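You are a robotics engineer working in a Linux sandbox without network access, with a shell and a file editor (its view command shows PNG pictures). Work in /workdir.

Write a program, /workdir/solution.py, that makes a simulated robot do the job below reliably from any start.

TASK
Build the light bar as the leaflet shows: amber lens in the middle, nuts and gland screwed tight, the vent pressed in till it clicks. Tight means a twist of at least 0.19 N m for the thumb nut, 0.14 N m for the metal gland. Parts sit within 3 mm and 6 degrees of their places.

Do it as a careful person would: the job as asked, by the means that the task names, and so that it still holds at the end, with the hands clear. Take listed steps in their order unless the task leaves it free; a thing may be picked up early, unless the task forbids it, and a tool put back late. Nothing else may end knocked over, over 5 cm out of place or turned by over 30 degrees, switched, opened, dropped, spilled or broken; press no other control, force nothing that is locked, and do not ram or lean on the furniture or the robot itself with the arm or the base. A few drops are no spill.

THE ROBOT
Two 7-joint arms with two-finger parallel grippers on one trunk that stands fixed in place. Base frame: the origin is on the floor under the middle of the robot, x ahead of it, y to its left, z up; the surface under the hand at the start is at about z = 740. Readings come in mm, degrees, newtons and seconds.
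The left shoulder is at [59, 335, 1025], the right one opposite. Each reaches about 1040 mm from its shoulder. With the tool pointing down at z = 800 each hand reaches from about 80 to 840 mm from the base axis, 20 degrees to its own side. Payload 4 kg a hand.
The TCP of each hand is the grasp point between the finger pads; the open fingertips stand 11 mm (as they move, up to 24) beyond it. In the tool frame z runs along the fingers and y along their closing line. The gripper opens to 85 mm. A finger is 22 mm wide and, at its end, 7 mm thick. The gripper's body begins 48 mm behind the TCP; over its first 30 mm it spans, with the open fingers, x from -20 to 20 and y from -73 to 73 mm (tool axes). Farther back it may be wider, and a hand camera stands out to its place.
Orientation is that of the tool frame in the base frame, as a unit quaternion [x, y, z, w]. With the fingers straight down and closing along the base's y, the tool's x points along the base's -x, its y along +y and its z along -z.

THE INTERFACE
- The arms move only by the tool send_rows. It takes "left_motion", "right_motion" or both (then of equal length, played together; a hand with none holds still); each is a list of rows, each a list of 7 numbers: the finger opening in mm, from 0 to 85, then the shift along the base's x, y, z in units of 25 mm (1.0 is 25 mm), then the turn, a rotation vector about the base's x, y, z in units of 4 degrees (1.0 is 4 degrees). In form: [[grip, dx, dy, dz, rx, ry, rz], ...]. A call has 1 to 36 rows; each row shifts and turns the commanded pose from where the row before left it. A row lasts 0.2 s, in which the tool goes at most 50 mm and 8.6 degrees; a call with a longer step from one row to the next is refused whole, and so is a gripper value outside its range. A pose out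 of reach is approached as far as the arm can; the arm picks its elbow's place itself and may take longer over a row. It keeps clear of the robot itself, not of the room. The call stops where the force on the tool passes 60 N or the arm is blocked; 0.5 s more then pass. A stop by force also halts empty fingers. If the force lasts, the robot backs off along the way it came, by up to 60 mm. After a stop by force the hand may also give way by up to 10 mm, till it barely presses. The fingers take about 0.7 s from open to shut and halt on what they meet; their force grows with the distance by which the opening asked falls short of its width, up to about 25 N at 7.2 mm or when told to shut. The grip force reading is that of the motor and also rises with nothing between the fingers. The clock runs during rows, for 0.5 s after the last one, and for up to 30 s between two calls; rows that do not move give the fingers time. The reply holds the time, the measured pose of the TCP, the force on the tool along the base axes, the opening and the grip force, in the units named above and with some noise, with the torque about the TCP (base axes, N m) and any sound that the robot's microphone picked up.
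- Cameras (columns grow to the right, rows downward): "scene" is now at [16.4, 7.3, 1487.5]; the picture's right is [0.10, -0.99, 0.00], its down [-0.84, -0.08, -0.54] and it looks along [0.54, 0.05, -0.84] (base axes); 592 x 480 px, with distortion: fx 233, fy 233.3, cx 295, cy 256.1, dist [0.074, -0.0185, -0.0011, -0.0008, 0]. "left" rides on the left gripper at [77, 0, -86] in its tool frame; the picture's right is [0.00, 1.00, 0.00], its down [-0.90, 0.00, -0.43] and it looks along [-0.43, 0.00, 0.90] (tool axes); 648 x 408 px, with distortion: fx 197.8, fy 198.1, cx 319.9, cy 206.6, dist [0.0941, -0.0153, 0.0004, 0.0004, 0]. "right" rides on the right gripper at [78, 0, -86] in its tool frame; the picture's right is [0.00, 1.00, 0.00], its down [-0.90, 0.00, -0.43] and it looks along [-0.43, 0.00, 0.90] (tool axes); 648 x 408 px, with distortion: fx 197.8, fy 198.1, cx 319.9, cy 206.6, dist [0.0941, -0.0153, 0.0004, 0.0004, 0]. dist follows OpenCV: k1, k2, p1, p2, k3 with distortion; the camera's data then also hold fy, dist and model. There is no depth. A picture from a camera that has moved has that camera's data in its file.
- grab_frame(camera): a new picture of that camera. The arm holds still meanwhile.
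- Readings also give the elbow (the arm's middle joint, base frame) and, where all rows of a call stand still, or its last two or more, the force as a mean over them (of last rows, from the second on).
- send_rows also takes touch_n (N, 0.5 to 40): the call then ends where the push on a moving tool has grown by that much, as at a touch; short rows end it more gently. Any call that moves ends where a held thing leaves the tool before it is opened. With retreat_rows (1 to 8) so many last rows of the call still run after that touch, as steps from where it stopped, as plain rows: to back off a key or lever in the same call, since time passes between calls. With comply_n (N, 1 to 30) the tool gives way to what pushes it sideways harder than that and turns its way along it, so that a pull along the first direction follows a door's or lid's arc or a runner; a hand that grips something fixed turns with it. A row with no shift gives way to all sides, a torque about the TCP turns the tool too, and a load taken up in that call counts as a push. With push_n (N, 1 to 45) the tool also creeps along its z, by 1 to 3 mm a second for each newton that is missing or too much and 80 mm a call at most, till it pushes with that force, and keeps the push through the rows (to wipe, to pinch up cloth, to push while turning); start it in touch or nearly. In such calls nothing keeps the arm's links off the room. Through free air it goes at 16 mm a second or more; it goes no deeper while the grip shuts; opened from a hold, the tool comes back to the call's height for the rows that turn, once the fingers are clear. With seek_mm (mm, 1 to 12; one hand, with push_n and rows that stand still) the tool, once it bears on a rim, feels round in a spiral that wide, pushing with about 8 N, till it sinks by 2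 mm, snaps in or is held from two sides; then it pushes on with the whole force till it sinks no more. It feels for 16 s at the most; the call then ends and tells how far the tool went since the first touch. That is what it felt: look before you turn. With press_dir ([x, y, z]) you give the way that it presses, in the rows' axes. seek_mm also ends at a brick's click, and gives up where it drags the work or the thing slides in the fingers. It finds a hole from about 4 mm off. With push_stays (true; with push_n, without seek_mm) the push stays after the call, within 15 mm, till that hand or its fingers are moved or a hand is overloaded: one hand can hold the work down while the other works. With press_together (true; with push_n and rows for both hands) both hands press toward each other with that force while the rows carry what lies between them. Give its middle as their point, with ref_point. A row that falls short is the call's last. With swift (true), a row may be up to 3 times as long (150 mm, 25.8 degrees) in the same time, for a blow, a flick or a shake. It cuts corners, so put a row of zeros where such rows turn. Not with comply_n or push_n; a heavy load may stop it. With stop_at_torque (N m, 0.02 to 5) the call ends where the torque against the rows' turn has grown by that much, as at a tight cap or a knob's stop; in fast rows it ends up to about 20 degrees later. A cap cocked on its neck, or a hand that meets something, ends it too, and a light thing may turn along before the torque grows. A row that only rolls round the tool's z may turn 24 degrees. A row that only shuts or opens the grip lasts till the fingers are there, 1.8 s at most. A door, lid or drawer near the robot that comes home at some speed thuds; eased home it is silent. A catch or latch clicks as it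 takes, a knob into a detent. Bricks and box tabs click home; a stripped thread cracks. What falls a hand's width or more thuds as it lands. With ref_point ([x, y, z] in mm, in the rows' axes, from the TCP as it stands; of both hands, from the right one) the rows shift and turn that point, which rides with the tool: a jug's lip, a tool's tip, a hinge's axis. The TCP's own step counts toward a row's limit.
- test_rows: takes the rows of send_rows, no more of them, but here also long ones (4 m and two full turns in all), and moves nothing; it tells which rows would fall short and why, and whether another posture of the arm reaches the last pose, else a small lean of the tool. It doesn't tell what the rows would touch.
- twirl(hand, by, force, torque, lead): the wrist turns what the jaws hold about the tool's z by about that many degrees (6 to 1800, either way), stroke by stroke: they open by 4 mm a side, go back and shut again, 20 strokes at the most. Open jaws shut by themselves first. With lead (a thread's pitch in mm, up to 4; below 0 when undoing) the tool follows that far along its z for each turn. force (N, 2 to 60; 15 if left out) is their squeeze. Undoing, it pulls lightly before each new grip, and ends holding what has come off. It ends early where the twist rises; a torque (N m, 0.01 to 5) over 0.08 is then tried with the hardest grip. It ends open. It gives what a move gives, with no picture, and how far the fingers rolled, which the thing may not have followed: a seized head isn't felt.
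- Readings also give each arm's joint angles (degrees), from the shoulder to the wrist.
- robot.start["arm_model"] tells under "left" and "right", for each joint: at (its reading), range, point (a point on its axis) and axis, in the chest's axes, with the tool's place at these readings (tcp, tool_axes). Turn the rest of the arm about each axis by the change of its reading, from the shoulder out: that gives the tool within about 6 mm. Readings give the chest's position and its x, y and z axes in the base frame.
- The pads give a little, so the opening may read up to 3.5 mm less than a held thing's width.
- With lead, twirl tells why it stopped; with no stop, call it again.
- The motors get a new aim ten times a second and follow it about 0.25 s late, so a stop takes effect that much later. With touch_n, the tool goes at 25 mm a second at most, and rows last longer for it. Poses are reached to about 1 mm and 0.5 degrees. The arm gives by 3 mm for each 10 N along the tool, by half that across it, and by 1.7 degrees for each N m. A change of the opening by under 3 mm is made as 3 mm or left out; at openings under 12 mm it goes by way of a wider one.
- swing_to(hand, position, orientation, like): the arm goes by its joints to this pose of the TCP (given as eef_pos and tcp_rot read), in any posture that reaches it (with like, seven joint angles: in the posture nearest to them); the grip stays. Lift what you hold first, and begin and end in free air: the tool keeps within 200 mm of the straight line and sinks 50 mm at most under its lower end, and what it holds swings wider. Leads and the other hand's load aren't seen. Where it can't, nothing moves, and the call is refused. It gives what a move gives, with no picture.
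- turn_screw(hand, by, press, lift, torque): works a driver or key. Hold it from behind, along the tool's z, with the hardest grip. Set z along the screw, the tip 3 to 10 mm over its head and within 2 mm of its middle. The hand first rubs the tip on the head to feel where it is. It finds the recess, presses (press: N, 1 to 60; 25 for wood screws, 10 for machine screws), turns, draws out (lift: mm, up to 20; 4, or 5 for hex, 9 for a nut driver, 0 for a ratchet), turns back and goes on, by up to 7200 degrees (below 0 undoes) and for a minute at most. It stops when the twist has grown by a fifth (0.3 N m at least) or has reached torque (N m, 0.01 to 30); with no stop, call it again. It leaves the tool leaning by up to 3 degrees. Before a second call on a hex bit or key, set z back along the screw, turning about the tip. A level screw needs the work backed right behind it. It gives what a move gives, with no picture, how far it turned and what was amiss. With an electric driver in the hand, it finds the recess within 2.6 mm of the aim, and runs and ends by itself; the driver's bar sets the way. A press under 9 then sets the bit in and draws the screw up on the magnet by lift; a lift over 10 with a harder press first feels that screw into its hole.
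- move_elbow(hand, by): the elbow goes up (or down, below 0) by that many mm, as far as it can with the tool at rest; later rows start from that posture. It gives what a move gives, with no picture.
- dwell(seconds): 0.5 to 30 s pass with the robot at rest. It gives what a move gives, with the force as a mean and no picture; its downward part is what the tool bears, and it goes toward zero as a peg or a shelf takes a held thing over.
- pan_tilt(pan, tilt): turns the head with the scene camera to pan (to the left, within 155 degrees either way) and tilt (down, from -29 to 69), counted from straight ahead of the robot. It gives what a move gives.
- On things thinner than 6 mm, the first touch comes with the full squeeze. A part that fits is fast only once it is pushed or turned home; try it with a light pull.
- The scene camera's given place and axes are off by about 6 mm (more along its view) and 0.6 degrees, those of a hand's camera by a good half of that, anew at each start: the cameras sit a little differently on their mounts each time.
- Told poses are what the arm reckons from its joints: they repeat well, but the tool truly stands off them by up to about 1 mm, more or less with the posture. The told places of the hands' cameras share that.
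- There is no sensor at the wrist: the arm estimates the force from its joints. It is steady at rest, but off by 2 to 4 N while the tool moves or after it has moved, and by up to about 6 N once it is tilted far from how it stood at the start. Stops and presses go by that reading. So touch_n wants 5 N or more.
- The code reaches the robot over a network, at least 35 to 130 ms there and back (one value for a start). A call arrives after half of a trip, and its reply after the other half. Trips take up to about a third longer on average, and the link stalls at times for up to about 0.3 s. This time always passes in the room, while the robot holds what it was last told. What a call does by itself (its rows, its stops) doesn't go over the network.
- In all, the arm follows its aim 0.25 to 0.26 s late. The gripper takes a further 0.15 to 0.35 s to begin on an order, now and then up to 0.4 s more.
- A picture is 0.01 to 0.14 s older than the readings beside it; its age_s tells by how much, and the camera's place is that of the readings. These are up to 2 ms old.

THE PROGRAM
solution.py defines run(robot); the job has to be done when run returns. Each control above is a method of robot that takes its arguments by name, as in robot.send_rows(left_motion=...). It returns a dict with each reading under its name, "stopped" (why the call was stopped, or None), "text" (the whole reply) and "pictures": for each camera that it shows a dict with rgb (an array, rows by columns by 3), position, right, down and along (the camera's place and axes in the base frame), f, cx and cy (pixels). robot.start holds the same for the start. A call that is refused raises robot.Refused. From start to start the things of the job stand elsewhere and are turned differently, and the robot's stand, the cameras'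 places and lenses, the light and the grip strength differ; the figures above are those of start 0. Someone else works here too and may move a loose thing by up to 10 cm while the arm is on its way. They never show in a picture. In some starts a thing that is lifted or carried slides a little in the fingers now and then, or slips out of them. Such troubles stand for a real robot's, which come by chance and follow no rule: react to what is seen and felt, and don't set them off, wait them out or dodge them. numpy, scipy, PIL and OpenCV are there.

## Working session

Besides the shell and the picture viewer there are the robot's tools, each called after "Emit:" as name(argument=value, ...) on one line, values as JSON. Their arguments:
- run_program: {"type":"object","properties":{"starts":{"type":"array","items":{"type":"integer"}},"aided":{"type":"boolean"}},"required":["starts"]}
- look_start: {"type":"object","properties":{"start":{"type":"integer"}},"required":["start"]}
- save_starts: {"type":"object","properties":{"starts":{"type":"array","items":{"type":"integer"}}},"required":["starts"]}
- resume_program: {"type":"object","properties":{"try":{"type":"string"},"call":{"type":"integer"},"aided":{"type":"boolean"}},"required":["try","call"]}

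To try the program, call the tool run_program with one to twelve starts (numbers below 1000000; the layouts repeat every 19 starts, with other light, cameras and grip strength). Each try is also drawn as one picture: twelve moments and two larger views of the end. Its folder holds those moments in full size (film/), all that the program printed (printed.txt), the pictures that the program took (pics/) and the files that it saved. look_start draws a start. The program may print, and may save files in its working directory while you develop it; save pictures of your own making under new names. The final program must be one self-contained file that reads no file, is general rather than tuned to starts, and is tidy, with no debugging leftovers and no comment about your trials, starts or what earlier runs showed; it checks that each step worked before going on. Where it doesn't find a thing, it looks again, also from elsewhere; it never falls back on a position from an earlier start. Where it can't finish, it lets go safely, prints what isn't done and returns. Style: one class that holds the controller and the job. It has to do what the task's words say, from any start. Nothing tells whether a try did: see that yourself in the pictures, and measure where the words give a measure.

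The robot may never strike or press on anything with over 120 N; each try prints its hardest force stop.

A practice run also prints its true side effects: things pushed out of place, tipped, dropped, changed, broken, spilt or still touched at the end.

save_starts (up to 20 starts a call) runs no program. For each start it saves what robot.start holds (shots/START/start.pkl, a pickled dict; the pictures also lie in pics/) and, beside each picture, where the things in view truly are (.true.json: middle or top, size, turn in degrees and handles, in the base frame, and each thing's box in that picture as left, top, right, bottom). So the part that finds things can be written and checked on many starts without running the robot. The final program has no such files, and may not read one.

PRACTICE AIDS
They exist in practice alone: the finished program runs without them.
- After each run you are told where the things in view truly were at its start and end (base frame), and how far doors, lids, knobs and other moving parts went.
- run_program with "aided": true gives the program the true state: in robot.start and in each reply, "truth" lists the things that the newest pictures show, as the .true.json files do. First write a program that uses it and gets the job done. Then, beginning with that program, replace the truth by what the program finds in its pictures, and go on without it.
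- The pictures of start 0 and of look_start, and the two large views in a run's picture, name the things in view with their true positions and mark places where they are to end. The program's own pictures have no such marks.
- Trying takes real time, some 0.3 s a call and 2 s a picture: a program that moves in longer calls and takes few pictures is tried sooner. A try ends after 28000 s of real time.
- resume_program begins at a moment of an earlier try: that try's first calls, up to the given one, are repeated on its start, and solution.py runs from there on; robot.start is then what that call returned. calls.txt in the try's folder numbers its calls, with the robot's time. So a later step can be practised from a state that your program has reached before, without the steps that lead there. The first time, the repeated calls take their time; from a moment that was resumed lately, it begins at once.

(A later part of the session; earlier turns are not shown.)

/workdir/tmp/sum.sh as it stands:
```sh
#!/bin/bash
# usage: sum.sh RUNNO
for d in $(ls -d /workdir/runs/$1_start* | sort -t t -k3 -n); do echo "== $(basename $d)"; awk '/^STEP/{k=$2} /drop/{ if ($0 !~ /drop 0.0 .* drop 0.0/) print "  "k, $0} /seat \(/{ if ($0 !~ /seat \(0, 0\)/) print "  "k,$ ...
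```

Emit:
run_program(starts=[1,2,3,5,6,8,9,10,12,14,17,18], aided=true)

```text
start 1: the program ran to its end; ended at 1924 s after 975 calls; force stops 0; side effects: none; picture: runs/036_start1/film.png
truly, at the start (base frame, mm): finned lamp base middle [514.0, -127.0, 759.0], turned -87.0 degrees; potted driver middle [462.0, 346.0, 751.0], turned 51.0 degrees; led module middle [407.0, 222.0, 744.0], turned -4.0 degrees; reflector cup middle [568.0, 207.0, 752.0], turned 96.0 degrees; flood lens middle [677.0, 226.0, 749.0], turned -121.0 degrees; led module middle [445.0, 126.0, 744.0], turned -180.0 degrees; reflector cup middle [637.0, 41.0, 752.0], turned 87.0 degrees; amber lens middle [495.0, 231.0, 749.0], turned 41.0 degrees; led module middle [364.0, 142.0, 744.0], turned -47.0 degrees; reflector cup middle [345.0, 305.0, 752.0], turned -13.0 degrees; flood lens middle [623.0, 136.0, 749.0], turned 79.0 degrees; lamp gasket middle [389.0, -68.0, 754.0], turned -87.0 degrees; lamp hood middle [646.0, -220.0, 761.0], turned -89.0 degrees; thumb nut middle [382.0, -331.0, 749.0], turned -141.0 degrees; thumb nut middle [486.0, -478.0, 749.0], turned 0.0 degrees; thumb nut middle [393.0, -471.0, 749.0], turned 167.0 degrees
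truly, at the end (base frame, mm): finned lamp base middle [514.0, -128.0, 759.0], turned -87.0 degrees; potted driver middle [508.0, -24.0, 775.0], turned -86.0 degrees; led module middle [516.0, -165.0, 768.0], turned 93.0 degrees; reflector cup middle [516.0, -165.0, 778.0], turned 67.0 degrees; flood lens middle [516.0, -165.0, 794.0], turned -178.0 degrees; led module middle [513.0, -118.0, 768.0], turned 93.0 degrees; reflector cup middle [511.0, -72.0, 778.0], turned 17.0 degrees; amber lens middle [513.0, -119.0, 794.0], turned -7.0 degrees; led module middle [511.0, -71.0, 768.0], turned -87.0 degrees; flood lens middle [510.0, -71.0, 794.0], turned 8.0 degrees; lamp gasket middle [512.0, -97.0, 766.0], turned -87.0 degrees; lamp hood middle [512.0, -97.0, 789.0], turned -87.0 degrees; thumb nut middle [533.0, 30.0, 782.0], turned -49.0 degrees; thumb nut middle [477.0, 26.0, 782.0], turned 156.0 degrees; thumb nut middle [548.0, -220.0, 782.0], turned 132.0 degrees; thumb nut middle [492.0, -223.0, 782.0], turned -95.0 degrees
13 setbacks; Not done: vent

start 2: the program ran to its end; ended at 756 s after 471 calls; force stops 0; side effects: none; picture: runs/036_start2/film.png
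truly, at the start (base frame, mm): finned lamp base middle [573.0, -106.0, 759.0], turned -84.0 degrees; potted driver middle [681.0, 202.0, 751.0], turned 68.0 degrees; led module middle [466.0, 363.0, 744.0], turned 151.0 degrees; reflector cup middle [648.0, 128.0, 752.0], turned 37.0 degrees; flood lens middle [676.0, 340.0, 749.0], turned 177.0 degrees; led module middle [421.0, 210.0, 744.0], turned -113.0 degrees; reflector cup middle [754.0, 157.0, 752.0], turned 43.0 degrees; amber lens middle [492.0, 179.0, 749.0], turned -171.0 degrees; led module middle [469.0, 291.0, 744.0], turned 180.0 degrees; reflector cup middle [378.0, 85.0, 752.0], turned -93.0 degrees; flood lens middle [579.0, 128.0, 749.0], turned 87.0 degrees; lamp gasket middle [425.0, -137.0, 754.0], turned -92.0 degrees; lamp hood middle [695.0, -107.0, 761.0], turned -90.0 degrees; thumb nut middle [507.0, -538.0, 749.0], turned 108.0 degrees; thumb nut middle [393.0, -433.0, 749.0], turned 88.0 degrees; thumb nut middle [444.0, -353.0, 749.0], turned 142.0 degrees
truly, at the end (base frame, mm): finned lamp base middle [573.0, -106.0, 759.0], turned -84.0 degrees; potted driver middle [563.0, -2.0, 775.0], turned -85.0 degrees; led module middle [567.0, -49.0, 768.0], turned 95.0 degrees; flood lens middle [567.0, -48.0, 794.0], turned 93.0 degrees; led module middle [572.0, -96.0, 768.0], turned 95.0 degrees; reflector cup middle [567.0, -48.0, 778.0], turned -9.0 degrees; amber lens middle [573.0, -96.0, 794.0], turned 149.0 degrees; led module middle [576.0, -142.0, 768.0], turned 96.0 degrees; reflector cup middle [576.0, -142.0, 778.0], turned 2.0 degrees; flood lens middle [579.0, 128.0, 749.0], turned 87.0 degrees; lamp gasket middle [425.0, -137.0, 754.0], turned -92.0 degrees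; lamp hood middle [695.0, -107.0, 761.0], turned -90.0 degrees; thumb nut middle [507.0, -538.0, 749.0], turned 108.0 degrees; thumb nut middle [393.0, -433.0, 749.0], turned 88.0 degrees; thumb nut middle [444.0, -353.0, 749.0], turned 142.0 degrees; thumb nut middle [700.0, -335.0, 749.0], turned -85.0 degrees
8 setbacks; Not done: flood, gasket, hood, nut, nut, nut, nut, gland, vent

start 3: the program ran to its end; ended at 1883 s after 960 calls; force stops 0; side effects: none; picture: runs/036_start3/film.png
truly, at the start (base frame, mm): finned lamp base middle [631.0, -92.0, 759.0], turned -84.0 degrees; potted driver middle [780.0, 151.0, 751.0], turned 113.0 degrees; led module middle [494.0, 163.0, 744.0], turned 169.0 degrees; reflector cup middle [483.0, 247.0, 752.0], turned -52.0 degrees; flood lens middle [630.0, 280.0, 749.0], turned -140.0 degrees; led module middle [498.0, 343.0, 744.0], turned 79.0 degrees; reflector cup middle [656.0, 383.0, 752.0], turned -68.0 degrees; amber lens middle [811.0, 251.0, 749.0], turned 157.0 degrees; led module middle [485.0, 93.0, 744.0], turned 135.0 degrees; reflector cup middle [631.0, 209.0, 752.0], turned 39.0 degrees; flood lens middle [637.0, 137.0, 749.0], turned -60.0 degrees; lamp gasket middle [492.0, -164.0, 754.0], turned -87.0 degrees; lamp hood middle [775.0, -66.0, 761.0], turned -92.0 degrees; thumb nut middle [445.0, -398.0, 749.0], turned 151.0 degrees; thumb nut middle [749.0, -310.0, 749.0], turned -49.0 degrees; thumb nut middle [495.0, -348.0, 749.0], turned -105.0 degrees
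truly, at the end (base frame, mm): finned lamp base middle [629.0, -91.0, 759.0], turned -84.0 degrees; potted driver middle [619.0, 12.0, 775.0], turned 96.0 degrees; led module middle [629.0, -81.0, 768.0], turned -85.0 degrees; flood lens middle [633.0, -129.0, 794.0], turned 166.0 degrees; led module middle [624.0, -35.0, 768.0], turned -84.0 degrees; amber lens middle [628.0, -82.0, 794.0], turned 103.0 degrees; led module middle [633.0, -128.0, 768.0], turned 96.0 degrees; flood lens middle [624.0, -35.0, 794.0], turned -99.0 degrees; lamp gasket middle [626.0, -61.0, 766.0], turned -84.0 degrees; lamp hood middle [626.0, -60.0, 789.0], turned -84.0 degrees; thumb nut middle [641.0, 67.0, 782.0], turned -87.0 degrees; thumb nut middle [586.0, 61.0, 782.0], turned 87.0 degrees; thumb nut middle [611.0, -188.0, 782.0], turned -7.0 degrees; thumb nut middle [667.0, -182.0, 782.0], turned 40.0 degrees; metal gland middle [664.0, -236.0, 774.0], turned -9.0 degrees; fittings block middle [650.0, -390.0, 747.0], turned -90.0 degrees
2 setbacks; The light bar is built.

start 5: the program ran to its end; ended at 1866 s after 952 calls; force stops 0; side effects: none; picture: runs/036_start5/film.png
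truly, at the start (base frame, mm): finned lamp base middle [613.0, 21.0, 759.0], turned -92.0 degrees; potted driver middle [698.0, 276.0, 751.0], turned -107.0 degrees; led module middle [560.0, 346.0, 744.0], turned 169.0 degrees; reflector cup middle [805.0, 274.0, 752.0], turned 1.0 degrees; flood lens middle [562.0, 497.0, 749.0], turned -116.0 degrees; led module middle [458.0, 413.0, 744.0], turned -130.0 degrees; reflector cup middle [546.0, 268.0, 752.0], turned 89.0 degrees; amber lens middle [727.0, 444.0, 749.0], turned 13.0 degrees; led module middle [898.0, 193.0, 744.0], turned -158.0 degrees; reflector cup middle [457.0, 180.0, 752.0], turned 104.0 degrees; flood lens middle [633.0, 247.0, 749.0], turned -85.0 degrees; lamp gasket middle [494.0, -4.0, 754.0], turned -94.0 degrees; lamp hood middle [727.0, 26.0, 761.0], turned -93.0 degrees; thumb nut middle [763.0, -172.0, 749.0], turned 158.0 degrees; thumb nut middle [446.0, -227.0, 749.0], turned -25.0 degrees; thumb nut middle [755.0, -253.0, 749.0], turned -62.0 degrees
truly, at the end (base frame, mm): finned lamp base middle [614.0, 22.0, 759.0], turned -92.0 degrees; potted driver middle [618.0, 126.0, 775.0], turned 88.0 degrees; led module middle [614.0, 32.0, 768.0], turned 88.0 degrees; flood lens middle [616.0, 79.0, 794.0], turned 135.0 degrees; led module middle [616.0, 79.0, 768.0], turned 88.0 degrees; amber lens middle [614.0, 32.0, 794.0], turned -94.0 degrees; led module middle [613.0, -15.0, 768.0], turned 89.0 degrees; flood lens middle [613.0, -15.0, 794.0], turned -117.0 degrees; lamp gasket middle [615.0, 53.0, 766.0], turned -92.0 degrees; lamp hood middle [615.0, 53.0, 789.0], turned -92.0 degrees; thumb nut middle [647.0, 177.0, 782.0], turned -47.0 degrees; thumb nut middle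 [639.0, -73.0, 782.0], turned 80.0 degrees; thumb nut middle [583.0, -71.0, 782.0], turned 25.0 degrees; thumb nut middle [591.0, 179.0, 782.0], turned -162.0 degrees; metal gland middle [629.0, -125.0, 774.0], turned -167.0 degrees; breather vent middle [587.0, -124.0, 767.0], turned -140.0 degrees
0 setbacks; The light bar is built.

start 6: the program ran to its end; ended at 1864 s after 916 calls; force stops 0; side effects: none; picture: runs/036_start6/film.png
truly, at the start (base frame, mm): finned lamp base middle [637.0, -52.0, 759.0], turned -89.0 degrees; potted driver middle [790.0, 218.0, 751.0], turned -110.0 degrees; led module middle [528.0, 419.0, 744.0], turned 126.0 degrees; reflector cup middle [512.0, 107.0, 752.0], turned -98.0 degrees; flood lens middle [559.0, 207.0, 749.0], turned -96.0 degrees; led module middle [455.0, 342.0, 744.0], turned -129.0 degrees; reflector cup middle [527.0, 320.0, 752.0], turned 40.0 degrees; amber lens middle [694.0, 400.0, 749.0], turned 170.0 degrees; led module middle [683.0, 179.0, 744.0], turned -116.0 degrees; reflector cup middle [716.0, 268.0, 752.0], turned -39.0 degrees; flood lens middle [834.0, 147.0, 749.0], turned -159.0 degrees; lamp gasket middle [504.0, -93.0, 754.0], turned -88.0 degrees; lamp hood middle [799.0, -83.0, 761.0], turned -96.0 degrees; thumb nut middle [536.0, -266.0, 749.0], turned 92.0 degrees; thumb nut middle [500.0, -380.0, 749.0], turned 36.0 degrees; thumb nut middle [419.0, -139.0, 749.0], turned 80.0 degrees
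truly, at the end (base frame, mm): finned lamp base middle [632.0, -52.0, 759.0], turned -89.0 degrees; potted driver middle [631.0, 52.0, 775.0], turned -89.0 degrees; led module middle [632.0, -42.0, 768.0], turned 91.0 degrees; flood lens middle [633.0, -89.0, 794.0], turned -140.0 degrees; led module middle [631.0, 5.0, 768.0], turned 91.0 degrees; amber lens middle [633.0, -42.0, 794.0], turned 81.0 degrees; led module middle [633.0, -89.0, 768.0], turned 91.0 degrees; flood lens middle [631.0, 5.0, 794.0], turned 127.0 degrees; lamp gasket middle [632.0, -20.0, 766.0], turned -89.0 degrees; lamp hood middle [631.0, -21.0, 789.0], turned -89.0 degrees; thumb nut middle [606.0, -146.0, 782.0], turned 172.0 degrees; thumb nut middle [601.0, 104.0, 782.0], turned 177.0 degrees; thumb nut middle [657.0, 105.0, 782.0], turned -19.0 degrees; thumb nut middle [662.0, -145.0, 782.0], turned 117.0 degrees; metal gland middle [655.0, -198.0, 774.0], turned -15.0 degrees; breather vent middle [613.0, -199.0, 767.0], turned -56.0 degrees
0 setbacks; The light bar is built.

start 8: the program ran to its end; ended at 2002 s after 998 calls; force stops 0; side effects: none; picture: runs/036_start8/film.png
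truly, at the start (base frame, mm): finned lamp base middle [600.0, -9.0, 759.0], turned -88.0 degrees; potted driver middle [484.0, 525.0, 751.0], turned 160.0 degrees; led module middle [410.0, 419.0, 744.0], turned 164.0 degrees; reflector cup middle [634.0, 397.0, 752.0], turned 60.0 degrees; flood lens middle [612.0, 497.0, 749.0], turned -99.0 degrees; led module middle [615.0, 269.0, 744.0], turned -18.0 degrees; reflector cup middle [603.0, 333.0, 752.0], turned -105.0 degrees; amber lens middle [491.0, 386.0, 749.0], turned -1.0 degrees; led module middle [476.0, 205.0, 744.0], turned -99.0 degrees; reflector cup middle [781.0, 279.0, 752.0], turned 149.0 degrees; flood lens middle [448.0, 276.0, 749.0], turned -105.0 degrees; lamp gasket middle [482.0, -10.0, 754.0], turned -90.0 degrees; lamp hood middle [707.0, 19.0, 761.0], turned -90.0 degrees; thumb nut middle [456.0, -306.0, 749.0], turned 171.0 degrees; thumb nut middle [708.0, -192.0, 749.0], turned -127.0 degrees; thumb nut middle [377.0, -38.0, 749.0], turned 82.0 degrees
truly, at the end (base frame, mm): finned lamp base middle [599.0, -10.0, 759.0], turned -88.0 degrees; potted driver middle [596.0, 94.0, 775.0], turned 92.0 degrees; led module middle [597.0, 47.0, 768.0], turned 92.0 degrees; reflector cup middle [600.0, -47.0, 778.0], turned -13.0 degrees; flood lens middle [600.0, -47.0, 794.0], turned 158.0 degrees; led module middle [599.0, 0.0, 768.0], turned -88.0 degrees; reflector cup middle [599.0, 0.0, 778.0], turned -163.0 degrees; amber lens middle [599.0, 0.0, 794.0], turned -89.0 degrees; led module middle [600.0, -46.0, 768.0], turned -88.0 degrees; reflector cup middle [597.0, 47.0, 778.0], turned 91.0 degrees; flood lens middle [597.0, 48.0, 794.0], turned 172.0 degrees; lamp gasket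 middle [598.0, 21.0, 766.0], turned -88.0 degrees; lamp hood middle [598.0, 21.0, 789.0], turned -88.0 degrees; thumb nut middle [630.0, -103.0, 782.0], turned -57.0 degrees; thumb nut middle [574.0, -104.0, 782.0], turned -60.0 degrees; thumb nut middle [622.0, 147.0, 782.0], turned -6.0 degrees
9 setbacks; Not done: vent

start 9: the program ran to its end; ended at 1898 s after 1020 calls; force stops 0; side effects: none; picture: runs/036_start9/film.png
truly, at the start (base frame, mm): finned lamp base middle [595.0, 71.0, 759.0], turned -89.0 degrees; potted driver middle [677.0, 499.0, 751.0], turned -60.0 degrees; led module middle [473.0, 313.0, 744.0], turned 179.0 degrees; reflector cup middle [839.0, 318.0, 752.0], turned 91.0 degrees; flood lens middle [507.0, 487.0, 749.0], turned 82.0 degrees; led module middle [668.0, 373.0, 744.0], turned 140.0 degrees; reflector cup middle [400.0, 373.0, 752.0], turned 85.0 degrees; amber lens middle [662.0, 605.0, 749.0], turned -100.0 degrees; led module middle [479.0, 387.0, 744.0], turned -150.0 degrees; reflector cup middle [542.0, 555.0, 752.0], turned 14.0 degrees; flood lens middle [563.0, 330.0, 749.0], turned 62.0 degrees; lamp gasket middle [466.0, 88.0, 754.0], turned -87.0 degrees; lamp hood middle [715.0, 136.0, 761.0], turned -89.0 degrees; thumb nut middle [424.0, -167.0, 749.0], turned 57.0 degrees; thumb nut middle [733.0, -146.0, 749.0], turned -171.0 degrees; thumb nut middle [685.0, -84.0, 749.0], turned 34.0 degrees
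truly, at the end (base frame, mm): finned lamp base middle [594.0, 74.0, 759.0], turned -88.0 degrees; potted driver middle [591.0, 178.0, 775.0], turned -88.0 degrees; led module middle [593.0, 84.0, 768.0], turned 91.0 degrees; reflector cup middle [592.0, 131.0, 778.0], turned 17.0 degrees; flood lens middle [592.0, 131.0, 794.0], turned -21.0 degrees; led module middle [595.0, 37.0, 768.0], turned 92.0 degrees; reflector cup middle [593.0, 84.0, 778.0], turned -4.0 degrees; amber lens middle [594.0, 83.0, 794.0], turned 142.0 degrees; led module middle [592.0, 131.0, 768.0], turned 92.0 degrees; reflector cup middle [595.0, 37.0, 778.0], turned -60.0 degrees; flood lens middle [594.0, 37.0, 794.0], turned 4.0 degrees; lamp gasket middle [593.0, 105.0, 766.0], turned -88.0 degrees; lamp hood middle [593.0, 105.0, 789.0], turned -88.0 degrees; thumb nut middle [562.0, 229.0, 782.0], turned 69.0 degrees; thumb nut middle [624.0, -19.0, 782.0], turned -55.0 degrees; thumb nut middle [568.0, -21.0, 782.0], turned 116.0 degrees
10 setbacks; Not done: vent

start 10: the program ran to its end; ended at 1534 s after 865 calls; force stops 0; side effects: none; picture: runs/036_start10/film.png
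truly, at the start (base frame, mm): finned lamp base middle [611.0, -26.0, 759.0], turned -92.0 degrees; potted driver middle [726.0, 136.0, 751.0], turned -85.0 degrees; led module middle [467.0, 312.0, 744.0], turned 43.0 degrees; reflector cup middle [547.0, 215.0, 752.0], turned -180.0 degrees; flood lens middle [683.0, 280.0, 749.0], turned -143.0 degrees; led module middle [615.0, 340.0, 744.0], turned -81.0 degrees; reflector cup middle [566.0, 275.0, 752.0], turned 158.0 degrees; amber lens middle [534.0, 464.0, 749.0], turned 117.0 degrees; led module middle [890.0, 166.0, 744.0], turned 62.0 degrees; reflector cup middle [512.0, 381.0, 752.0], turned -162.0 degrees; flood lens middle [717.0, 201.0, 749.0], turned -174.0 degrees; lamp gasket middle [482.0, -27.0, 754.0], turned -90.0 degrees; lamp hood middle [772.0, -60.0, 761.0], turned -88.0 degrees; thumb nut middle [457.0, -263.0, 749.0], turned 173.0 degrees; thumb nut middle [581.0, -231.0, 749.0], turned -18.0 degrees; thumb nut middle [789.0, -248.0, 749.0], turned 162.0 degrees
truly, at the end (base frame, mm): finned lamp base middle [611.0, -26.0, 759.0], turned -92.0 degrees; potted driver middle [615.0, 78.0, 775.0], turned -92.0 degrees; led module middle [613.0, 31.0, 768.0], turned -92.0 degrees; reflector cup middle [610.0, -64.0, 778.0], turned 103.0 degrees; flood lens middle [610.0, -64.0, 794.0], turned 124.0 degrees; led module middle [611.0, -17.0, 768.0], turned 88.0 degrees; reflector cup middle [611.0, -17.0, 778.0], turned 110.0 degrees; amber lens middle [611.0, -18.0, 794.0], turned 9.0 degrees; led module middle [610.0, -64.0, 768.0], turned -92.0 degrees; reflector cup middle [614.0, 31.0, 778.0], turned 121.0 degrees; flood lens middle [614.0, 30.0, 794.0], turned 108.0 degrees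; lamp gasket middle [612.0, 4.0, 766.0], turned -92.0 degrees; lamp hood middle [772.0, -60.0, 761.0], turned -88.0 degrees; thumb nut middle [457.0, -263.0, 749.0], turned 173.0 degrees; thumb nut middle [581.0, -231.0, 749.0], turned -18.0 degrees; thumb nut middle [789.0, -248.0, 749.0], turned 162.0 degrees
9 setbacks; Not done: gasket, hood, nut, nut, nut, nut, gland, vent

start 12: the program ran to its end; ended at 2064 s after 992 calls; force stops 0; side effects: none; picture: runs/036_start12/film.png
truly, at the start (base frame, mm): finned lamp base middle [516.0, 51.0, 759.0], turned -90.0 degrees; potted driver middle [522.0, 380.0, 751.0], turned -168.0 degrees; led module middle [355.0, 540.0, 744.0], turned 95.0 degrees; reflector cup middle [554.0, 454.0, 752.0], turned -94.0 degrees; flood lens middle [451.0, 347.0, 749.0], turned 128.0 degrees; led module middle [440.0, 412.0, 744.0], turned -13.0 degrees; reflector cup middle [625.0, 448.0, 752.0], turned 10.0 degrees; amber lens middle [371.0, 374.0, 749.0], turned 57.0 degrees; led module middle [363.0, 273.0, 744.0], turned -129.0 degrees; reflector cup middle [435.0, 491.0, 752.0], turned 104.0 degrees; flood lens middle [649.0, 241.0, 749.0], turned 73.0 degrees; lamp gasket middle [395.0, 50.0, 754.0], turned -90.0 degrees; lamp hood middle [661.0, 40.0, 761.0], turned 93.0 degrees; thumb nut middle [443.0, -199.0, 749.0], turned 123.0 degrees; thumb nut middle [322.0, -59.0, 749.0], turned -59.0 degrees; thumb nut middle [625.0, -156.0, 749.0], turned 107.0 degrees
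truly, at the end (base frame, mm): finned lamp base middle [519.0, 52.0, 759.0], turned -89.0 degrees; potted driver middle [518.0, 156.0, 775.0], turned 91.0 degrees; led module middle [520.0, 15.0, 768.0], turned -88.0 degrees; reflector cup middle [519.0, 62.0, 778.0], turned -154.0 degrees; flood lens middle [520.0, 14.0, 794.0], turned 38.0 degrees; led module middle [518.0, 109.0, 768.0], turned -89.0 degrees; amber lens middle [519.0, 62.0, 794.0], turned -32.0 degrees; led module middle [519.0, 62.0, 768.0], turned -89.0 degrees; reflector cup middle [519.0, 109.0, 778.0], turned 44.0 degrees; flood lens middle [518.0, 109.0, 794.0], turned 13.0 degrees; lamp gasket middle [519.0, 84.0, 766.0], turned -89.0 degrees; lamp hood middle [520.0, 83.0, 789.0], turned 91.0 degrees; thumb nut middle [489.0, 208.0, 782.0], turned 148.0 degrees; thumb nut middle [545.0, 208.0, 782.0], turned 26.0 degrees; thumb nut middle [493.0, -42.0, 782.0], turned 178.0 degrees; thumb nut middle [548.0, -42.0, 782.0], turned 58.0 degrees
7 setbacks; The light bar is built.

start 14: the program ran to its end; ended at 1928 s after 1024 calls; force stops 0; side effects: none; picture: runs/036_start14/film.png
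truly, at the start (base frame, mm): finned lamp base middle [659.0, -82.0, 759.0], turned -86.0 degrees; potted driver middle [771.0, 324.0, 751.0], turned -16.0 degrees; led module middle [489.0, 291.0, 744.0], turned 84.0 degrees; reflector cup middle [455.0, 403.0, 752.0], turned 119.0 degrees; flood lens middle [561.0, 333.0, 749.0], turned -146.0 degrees; led module middle [443.0, 171.0, 744.0], turned 4.0 degrees; reflector cup middle [519.0, 450.0, 752.0], turned -89.0 degrees; amber lens middle [644.0, 372.0, 749.0], turned -93.0 degrees; led module middle [512.0, 133.0, 744.0], turned -155.0 degrees; reflector cup middle [550.0, 253.0, 752.0], turned 105.0 degrees; flood lens middle [596.0, 138.0, 749.0], turned -68.0 degrees; lamp gasket middle [489.0, -52.0, 754.0], turned -95.0 degrees; lamp hood middle [804.0, 104.0, 761.0], turned -93.0 degrees; thumb nut middle [480.0, -357.0, 749.0], turned -138.0 degrees; thumb nut middle [811.0, -292.0, 749.0], turned 103.0 degrees; thumb nut middle [752.0, -146.0, 749.0], turned -79.0 degrees
truly, at the end (base frame, mm): finned lamp base middle [656.0, -81.0, 759.0], turned -86.0 degrees; potted driver middle [649.0, 23.0, 775.0], turned -86.0 degrees; led module middle [659.0, -118.0, 768.0], turned 94.0 degrees; flood lens middle [653.0, -24.0, 794.0], turned 143.0 degrees; led module middle [652.0, -24.0, 768.0], turned 94.0 degrees; amber lens middle [656.0, -71.0, 794.0], turned -148.0 degrees; led module middle [655.0, -71.0, 768.0], turned -86.0 degrees; flood lens middle [659.0, -118.0, 794.0], turned -33.0 degrees; lamp gasket middle [653.0, -50.0, 766.0], turned -86.0 degrees; lamp hood middle [653.0, -51.0, 789.0], turned -86.0 degrees; thumb nut middle [691.0, -173.0, 782.0], turned -179.0 degrees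; thumb nut middle [617.0, 72.0, 782.0], turned -114.0 degrees; thumb nut middle [635.0, -177.0, 782.0], turned 2.0 degrees; thumb nut middle [673.0, 76.0, 782.0], turned -8.0 degrees; metal gland middle [687.0, -226.0, 774.0], turned -165.0 degrees; breather vent middle [645.0, -229.0, 767.0], turned -3.0 degrees
6 setbacks; The light bar is built.

start 17: the program ran to its end; ended at 569 s after 367 calls; force stops 0; side effects: none; picture: runs/036_start17/film.png
truly, at the start (base frame, mm): finned lamp base middle [615.0, -21.0, 759.0], turned -87.0 degrees; potted driver middle [722.0, 205.0, 751.0], turned -80.0 degrees; led module middle [564.0, 425.0, 744.0], turned -121.0 degrees; reflector cup middle [485.0, 351.0, 752.0], turned -97.0 degrees; flood lens middle [589.0, 314.0, 749.0], turned -77.0 degrees; led module middle [474.0, 244.0, 744.0], turned 56.0 degrees; reflector cup middle [596.0, 521.0, 752.0], turned -159.0 degrees; amber lens middle [744.0, 455.0, 749.0], turned -123.0 degrees; led module middle [762.0, 311.0, 744.0], turned -93.0 degrees; reflector cup middle [653.0, 233.0, 752.0], turned 176.0 degrees; flood lens middle [582.0, 242.0, 749.0], turned -109.0 degrees; lamp gasket middle [477.0, 40.0, 754.0], turned -87.0 degrees; lamp hood middle [764.0, -7.0, 761.0], turned 104.0 degrees; thumb nut middle [884.0, -229.0, 749.0], turned 161.0 degrees; thumb nut middle [592.0, -350.0, 749.0], turned -13.0 degrees; thumb nut middle [717.0, -393.0, 749.0], turned 95.0 degrees
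truly, at the end (base frame, mm): finned lamp base middle [615.0, -21.0, 759.0], turned -87.0 degrees; potted driver middle [610.0, 82.0, 775.0], turned -87.0 degrees; led module middle [617.0, -59.0, 768.0], turned 93.0 degrees; reflector cup middle [613.0, 35.0, 778.0], turned -169.0 degrees; flood lens middle [589.0, 314.0, 749.0], turned -77.0 degrees; led module middle [613.0, 35.0, 768.0], turned -87.0 degrees; reflector cup middle [589.0, 378.0, 754.0], turned -163.0 degrees; amber lens middle [744.0, 455.0, 749.0], turned -123.0 degrees; led module middle [615.0, -12.0, 768.0], turned 93.0 degrees; reflector cup middle [614.0, -12.0, 778.0], turned 105.0 degrees; flood lens middle [582.0, 242.0, 749.0], turned -109.0 degrees; lamp gasket middle [477.0, 40.0, 754.0], turned -87.0 degrees; lamp hood middle [764.0, -7.0, 761.0], turned 104.0 degrees; thumb nut middle [884.0, -229.0, 749.0], turned 161.0 degrees; thumb nut middle [592.0, -350.0, 749.0], turned -13.0 degrees; thumb nut middle [717.0, -393.0, 749.0], turned 95.0 degrees
8 setbacks; Not done: cup, flood, amber, flood, gasket, hood, nut, nut, nut, nut, gland, vent

start 18: the program ran to its end; ended at 624 s after 384 calls; force stops 0; side effects: none; picture: runs/036_start18/film.png
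truly, at the start (base frame, mm): finned lamp base middle [598.0, -37.0, 759.0], turned -90.0 degrees; potted driver middle [555.0, 462.0, 751.0], turned 86.0 degrees; led module middle [439.0, 332.0, 744.0], turned 138.0 degrees; reflector cup middle [353.0, 240.0, 752.0], turned -117.0 degrees; flood lens middle [592.0, 379.0, 749.0], turned 29.0 degrees; led module middle [494.0, 242.0, 744.0], turned -87.0 degrees; reflector cup middle [604.0, 266.0, 752.0], turned 174.0 degrees; amber lens middle [676.0, 278.0, 749.0], turned 75.0 degrees; led module middle [679.0, 185.0, 744.0], turned 107.0 degrees; reflector cup middle [518.0, 335.0, 752.0], turned -10.0 degrees; flood lens middle [403.0, 166.0, 749.0], turned -78.0 degrees; lamp gasket middle [475.0, -65.0, 754.0], turned -85.0 degrees; lamp hood middle [732.0, -124.0, 761.0], turned -87.0 degrees; thumb nut middle [645.0, -457.0, 749.0], turned -96.0 degrees; thumb nut middle [431.0, -261.0, 749.0], turned 88.0 degrees; thumb nut middle [693.0, -450.0, 749.0], turned 104.0 degrees
truly, at the end (base frame, mm): finned lamp base middle [598.0, -37.0, 759.0], turned -90.0 degrees; potted driver middle [599.0, 67.0, 775.0], turned -90.0 degrees; led module middle [598.0, -27.0, 768.0], turned 90.0 degrees; reflector cup middle [353.0, 240.0, 752.0], turned -117.0 degrees; flood lens middle [592.0, 379.0, 749.0], turned 29.0 degrees; led module middle [598.0, 20.0, 768.0], turned -90.0 degrees; reflector cup middle [598.0, -27.0, 778.0], turned 114.0 degrees; amber lens middle [676.0, 278.0, 749.0], turned 75.0 degrees; led module middle [598.0, -74.0, 768.0], turned 90.0 degrees; reflector cup middle [598.0, 20.0, 778.0], turned -84.0 degrees; flood lens middle [403.0, 166.0, 749.0], turned -78.0 degrees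; lamp gasket middle [475.0, -65.0, 754.0], turned -85.0 degrees; lamp hood middle [732.0, -124.0, 761.0], turned -87.0 degrees; thumb nut middle [645.0, -457.0, 749.0], turned -96.0 degrees; thumb nut middle [431.0, -261.0, 749.0], turned 88.0 degrees; thumb nut middle [693.0, -450.0, 749.0], turned 104.0 degrees
8 setbacks; Not done: cup, flood, amber, flood, gasket, hood, nut, nut, nut, nut, gland, vent
```

```bash
cd /workdir; tmp/sum.sh 036 150
```

```text
== 036_start1
 driver ! the left hand was stopped: stopped in row 4 (left hand): the held thing left the tool; the commanded pose is now the measured one
 module ! the left hand was stopped: stopped in row 5 (left hand): the held thing left the tool; the commanded pose is now the measured one
 cup ! the cup is not where it was seen
 flood drop 0.0 [82 place] drop 1.5
 amber drop 0.0 [88 place] drop 1.5
 gasket ! the right hand was stopped: stopped in row 8 (right hand): the force on the tool changed by as much as was asked; the commanded pose now lie
 nut drop 0.0 [121 place] drop 1.5
 nut drop 0.0 [128 place] drop 3.5
 gland ! the right hand was stopped: stopped in row 4 (right hand): the held thing left the tool; the commanded pose is now the measured one
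 vent short [ 502.4 -276. 801.8] [ 501.26 -275.86 789.84] [2.6, 37.3, -6.3, 105.4, 6.9, 37.3, -9.8]
 vent ! the right hand fell short
 vent short [ 501.6 -276.5 857.8] [ 502.4 -276. 869.85] [1.9, 31.4, -7.3, 102.7, 5.6, 46.0, -8.7]
 vent ! the right hand fell short
 vent short [ 502.3 -276.1 801.7] [ 501.48 -275.93 788.41] [2.7, 37.4, -6.1, 105.2, 6.0, 37.5, -8.9]
 vent ! the right hand fell short
 vent short [ 500.8 -276.1 856.9] [ 502.3 -276.1 869.85] [1.9, 31.5, -6.9, 102.7, 5.0, 46.0, -7.9]
 vent ! the right hand fell short
 vent short [ 503. -274.9 801.8] [ 501.65 -275.82 789.8 ] [2.0, 37.6, -7.1, 105.0, 6.8, 37.8, -9.6]
 vent ! the right hand fell short
 vent short [ 442.6 -231.3 876.2] [ 443.84 -230.57 888.85] [8.3, 24.8, -7.9, 110.4, 4.3, 45.3, -18.7]
 vent ! the right hand fell short
 vent short [ 502.7 -275.1 801.9] [ 501.71 -275.93 789.84] [2.4, 37.4, -6.4, 105.3, 6.2, 37.3, -9.1]
 vent ! the right hand fell short
 vent short [ 500.8 -276.8 814.7] [ 501.63 -276.18 826.84] [2.6, 35.9, -6.2, 104.8, 6.0, 39.6, -8.6]
 vent ! the right hand fell short
 vent Not done: vent
== 036_start2
 [17 survey] [18 survey] [19 survey] [20 survey] [21 survey] [22 survey] unflip right [-116.1, -43.4, -123.2, 81.7, -33.8, 49.8, -6.3]
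      8  flood ! the flood is not where it was seen
 flood Not done: flood, gasket, hood, nut, nut, nut, nut, gland, vent
== 036_start3
 [17 survey] [18 survey] [19 survey] [20 survey] [21 survey] unflip right [-73.2, -34.7, -84.3, 122.3, -42.2, 42.3, 9.2]
      2  nut ! the nut is not where it was seen
 vent heard: snap
 vent [164 final]FINAL 1875 [(' gland', [664.0, -236.0, 774.0], 0), ('r vent', [623.0, -240.0, 767.0], 0)]
== 036_start5
 cup seat (1.3, 0) 6.2 err [ 0.7 -1.4 6.2] [-0.1 -0.1 -0.1] 6.9
 cup seat (-1.3, 0) -0.8 err [ 0.4 0.8 -0.8] [-0. -0.2 -0.1] 4.7
 vent heard: snap
 vent [153 final]FINAL 1858 [(' gland', [629.0, -125.0, 774.0], 0), ('r vent', [587.0, -124.0, 767.0], 0)]
== 036_start6
 [17 survey] [18 survey] [19 survey] [20 survey] [21 survey] [22 survey] unflip right [-117.9, -41.9, -127.7, 82.0, -29.7, 47.6, -8.9]
 vent heard: snap
 vent [152 final]FINAL 1856 [(' gland', [655.0, -198.0, 774.0], 0), ('r vent', [613.0, -199.0, 767.0], 0)]
== 036_start8
 driver drop 5.0 [28 place] drop 5.0
 cup ! the cup is not where it was seen
 cup seat (1.3, 0) 6.1 err [ 0.1 -0.5 6.1] [ 0.1 -0.4 0. ] 5.7
 cup seat (-1.3, 0) 0.2 err [0.2 1. 0.2] [-0.2 -0.3 -0.1] 4.7
      4  vent ! the vent is not where it was seen
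 vent [159 survey] [160 survey] [161 survey] [162 survey] [163 survey] [164 survey] [165 survey] unflip left [149.4, -33.3, 136.8, 93.9, 37.4, 40.0, -
      4  vent ! the vent is not where it was seen
 vent Not done: vent
== 036_start9
 module ! the module has moved
 nut ! the nut is not where it was seen
 nut [128 survey] [129 survey] [130 survey] unflip left [150.1, -32.7, 137.7, 93.8, 36.5, 39.8, -27.1]
 vent seat (1.3, 0) 6.7 err [1.5 0.1 6.7] [ 0. -0.2 -0.3] 6.2
 vent seat (-1.3, 0) 1.0 err [-0.8 0.7 1. ] [ 0. 0. -0.3] 7.6
 vent short [577.2 -75.2 801.5] [576.83 -75.04 789.17] [24.3, 50.0, -3.1, 76.2, 2.5, 53.6, -26.2]
 vent ! the right hand fell short
 vent short [519.8 -30.5 875.8] [520.55 -30.46 888.29] [31.4, 41.3, -2.6, 78.5, 2.0, 60.5, -34.4]
 vent ! the right hand fell short
 vent short [577.5 -75. 801.5] [576.86 -74.78 789.19] [24.6, 50.0, -2.6, 76.0, 2.4, 53.8, -26.0]
 vent ! the right hand fell short
 vent short [576.3 -74.9 857. ] [577.5 -75. 869.29] [24.7, 45.8, -2.7, 73.3, 2.1, 61.0, -25.9]
 vent ! the right hand fell short
 vent short [577.5 -74.7 801.4] [577.05 -74.66 789.2 ] [24.9, 50.0, -2.3, 76.0, 2.1, 53.8, -25.8]
 vent ! the right hand fell short
 vent short [519.9 -30.4 876.2] [520.71 -30.06 888.29] [32.1, 41.3, -1.7, 78.4, 1.5, 60.6, -34.8]
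 vent ! the right hand fell short
 vent heard: snap
 vent short [577.4 -74.4 800.5] [576.87 -74.88 787.67] [25.3, 50.2, -1.8, 75.8, 2.0, 54.0, -25.9]
 vent ! the right hand fell short
 vent short [576.9 -74.8 856.5] [577.4 -74.4 869.29] [25.3, 45.9, -1.9, 73.1, 1.8, 61.1, -25.7]
 vent ! the right hand fell short
 vent Not done: vent
== 036_start10
 module ! the module has moved
 cup seat (1.3, 0) 6.7 err [ 0.7 -1.5 6.7] [-0.4 0.1 -0.2] 4.9
 cup seat (-1.3, 0) -0.5 err [ 0.2 1.2 -0.5] [0.1 0.1 0. ] 4.8
 cup seat (1.3, 0) 5.5 err [ 0.4 -0.5 5.5] [ 0.2 -0. -0.3] 6.3
 cup seat (-1.3, 0) -0.3 err [ 0.7 1.3 -0.3] [-0.4 0.1 0.1] 5.1
 amber drop 0.0 [87 place] drop 5.5
 amber seat (1.3, 0) -2.0 err [-0.2 -1.2 -2. ] [ 0.2 0.1 -0. ] 4.3
 gasket drop 1.5 [99 place] drop 3.0
 gasket ! the gasket has not stayed in its place
 gasket ! the gasket is not where it was seen
 gasket [102 survey] [103 survey] [104 survey] [105 survey] [106 survey] [107 survey] [108 survey] [109 survey] [110 survey] [111 survey] unflip right
 gasket ! no gasket in sight
 gasket [116 survey] [117 survey] [118 survey] [119 survey] [120 survey] unflip left [149.1, -33.2, 136.6, 93.9, 37.4, 39.8, -27.5]
 gasket [121 survey] [122 survey] [123 survey] unflip right [-73.7, -28.4, -90.6, 122.1, -32.6, 37.0, -0.3]
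 gasket ! no gasket in sight
 gasket [130 survey] [131 survey] [132 survey] [133 survey] [134 survey] [135 survey] [136 survey] [137 survey] unflip right [-129.7, -35.6, -150.8, 8
 gasket ! no gasket in sight
 gasket [144 survey] [145 survey] [146 survey] unflip left [147.5, -34.3, 133.4, 93.8, 40.3, 41.3, -29.8]
 gasket [147 survey] [148 survey] [149 survey] unflip right [-73.6, -31.1, -87.9, 122.3, -37.6, 39.1, 5.0]
 gasket ! no gasket in sight
 gasket [158 survey] [159 survey] [160 survey] [161 survey] [162 survey] [163 survey] unflip right [-130.3, -35.4, -151.9, 82.1, -5.6, 43.6, -26.5]
 gasket ! no gasket in sight
 gasket [172 survey] unflip left [146.5, -34.9, 131.5, 93.9, 42.1, 42.0, -31.1]
 gasket [173 survey] [174 survey] [175 survey] unflip right [-73.6, -29.1, -90.0, 122.3, -33.7, 37.3, 0.8]
 gasket ! no gasket in sight
 gasket Not done: gasket, hood, nut, nut, nut, nut, gland, vent
== 036_start12
      2  nut ! the nut is not where it was seen
 gland ! the gland is not on its thread
      4  gland ! the gland is not where it was seen
 vent heard: snap
 vent [173 final]FINAL 2056 [(' gland', [541.0, -95.0, 774.0], 0), ('r vent', [499.0, -95.0, 767.0], 0)]
== 036_start14
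 cup seat (1.3, 0) -0.3 err [-0. -0.7 -0.3] [ 0.2 0.1 -0.1] 7.3
 vent short [ 645. -229.5 801.6] [ 644.01 -229.82 789.55] [10.0, 51.8, 0.4, 71.8, -0.1, 56.1, -5.5]
 vent ! the right hand fell short
 vent short [ 643.6 -230.5 814.4] [ 644.12 -229.9 826.64] [9.6, 50.8, 0.2, 71.1, -0.3, 58.3, -5.0]
 vent ! the right hand fell short
 vent short [ 645.3 -229.1 801.5] [ 643.99 -230.02 789.6 ] [9.8, 51.9, 0.3, 71.7, -0.3, 56.2, -5.5]
 vent ! the right hand fell short
 vent short [ 643.7 -229.6 857.5] [ 645.3 -229.1 869.69] [9.7, 47.7, 0.2, 68.9, -0.3, 63.3, -5.5]
 vent ! the right hand fell short
 vent heard: snap
 vent short [ 644.4 -229.4 800.7] [ 644.05 -229.92 788.05] [9.6, 51.9, 0.1, 71.9, -0.3, 56.1, -5.2]
 vent ! the right hand fell short
 vent short [ 643.3 -229.5 856.7] [ 644.4 -229.4 869.69] [9.5, 47.7, 0.1, 69.1, -0.3, 63.2, -5.2]
 vent ! the right hand fell short
 vent [162 final]FINAL 1920 [(' gland', [687.0, -226.0, 774.0], 0), ('r vent', [645.0, -229.0, 767.0], 0)]
== 036_start17
 driver drop 3.0 [28 place] drop 3.0
 cup [62 take:held] heard: thud
 cup ! the left hand was stopped: stopped in row 9 (left hand): the held thing left the tool; the commanded pose is now the measured one
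      6  cup ! the cup is not where it was seen
 cup [78 survey] [79 survey] [80 survey] unflip right [-74.0, -28.6, -90.8, 122.0, -32.6, 36.8, -0.3]
 cup ! the cup is not where it was seen
 cup Not done: cup, flood, amber, flood, gasket, hood, nut, nut, nut, nut, gland, vent
== 036_start18
 cup short [319.3 239.7 837. ] [319.02 241.35 803.42] [85.1, 54.4, -1.3, 78.6, 56.6, 59.4, -122.0]
 cup ! the right hand fell short
 cup short [317.1 240.2 842.2] [318.88 241.14 803.42] [93.1, 54.0, 13.0, 79.1, 44.8, 53.3, -115.0]
 cup ! the right hand fell short
 cup short [316.6 239.9 845.4] [318.98 241.02 803.42] [93.0, 53.7, 12.8, 79.1, 44.7, 53.5, -115.2]
 cup ! the right hand fell short
 cup short [321.2 240.1 843.5] [319.29 240.97 803.42] [92.7, 54.0, 13.2, 78.8, 44.6, 53.2, -114.2]
 cup ! the right hand fell short
 cup short [318.8 240.4 846.7] [319.28 240.98 803.42] [92.8, 53.7, 12.8, 78.7, 44.6, 53.8, -114.3]
 cup ! the right hand fell short
 cup short [318.4 240.3 845.3] [319.15 240.96 803.42] [92.8, 53.8, 12.7, 79.0, 45.0, 53.6, -115.2]
 cup ! the right hand fell short
 cup short [317.8 240.9 846. ] [319.07 240.91 803.42] [91.6, 53.6, 10.5, 78.6, 46.4, 54.7, -115.4]
 cup ! the right hand fell short
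 cup short [318.2 240.5 844.9] [319.24 240.67 803.42] [92.5, 53.6, 12.2, 79.2, 45.6, 53.4, -115.4]
 cup ! the right hand fell short
 cup Not done: cup, flood, amber, flood, gasket, hood, nut, nut, nut, nut, gland, vent
```

```bash
cd /workdir; ls; cat build.sh; wc -l dev/*.py; cat tmp/sum.sh
```

```text
build.sh
dev
dev_033
pics
runs
shots
solution.py
start0
tmp
#!/bin/bash
cd /workdir
if [ "$1" = final ]; then cat dev/a_geo.py dev/b_see.py dev/c_job.py | grep -v '#dbg' > solution.py
else cat dev/a_geo.py dev/b_see.py dev/c_job.py dev/z_dbg.py > solution.py; fi
python3 -c "import ast;ast.parse(open('solution.py').read())" && wc -l solution.py
  182 dev/a_geo.py
  200 dev/b_see.py
  671 dev/c_job.py
  163 dev/core.py
  128 dev/d_data.py
   44 dev/z_dbg.py
   21 dev/z_gland.py
 1409 total
#!/bin/bash
# usage: sum.sh RUNNO
for d in $(ls -d /workdir/runs/$1_start* | sort -t t -k3 -n); do echo "== $(basename $d)"; awk '/^STEP/{k=$2} /drop/{ if ($0 !~ /drop 0.0 .* drop 0.0/) print "  "k, $0} /seat \(/{ if ($0 !~ /seat \(0, 0\)/) print "  "k,$0} /heard|FINAL|unflip |Error|Not done|short \[/{print "  "k,$0} /Setback:/{sub(/.*Setback:/,"!"); print "  "k, $0}' $d/dev.txt | tr -s ' ' | cut -c1-${2:-130} | uniq -c | sed 's/^ *1 //' ; done
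```

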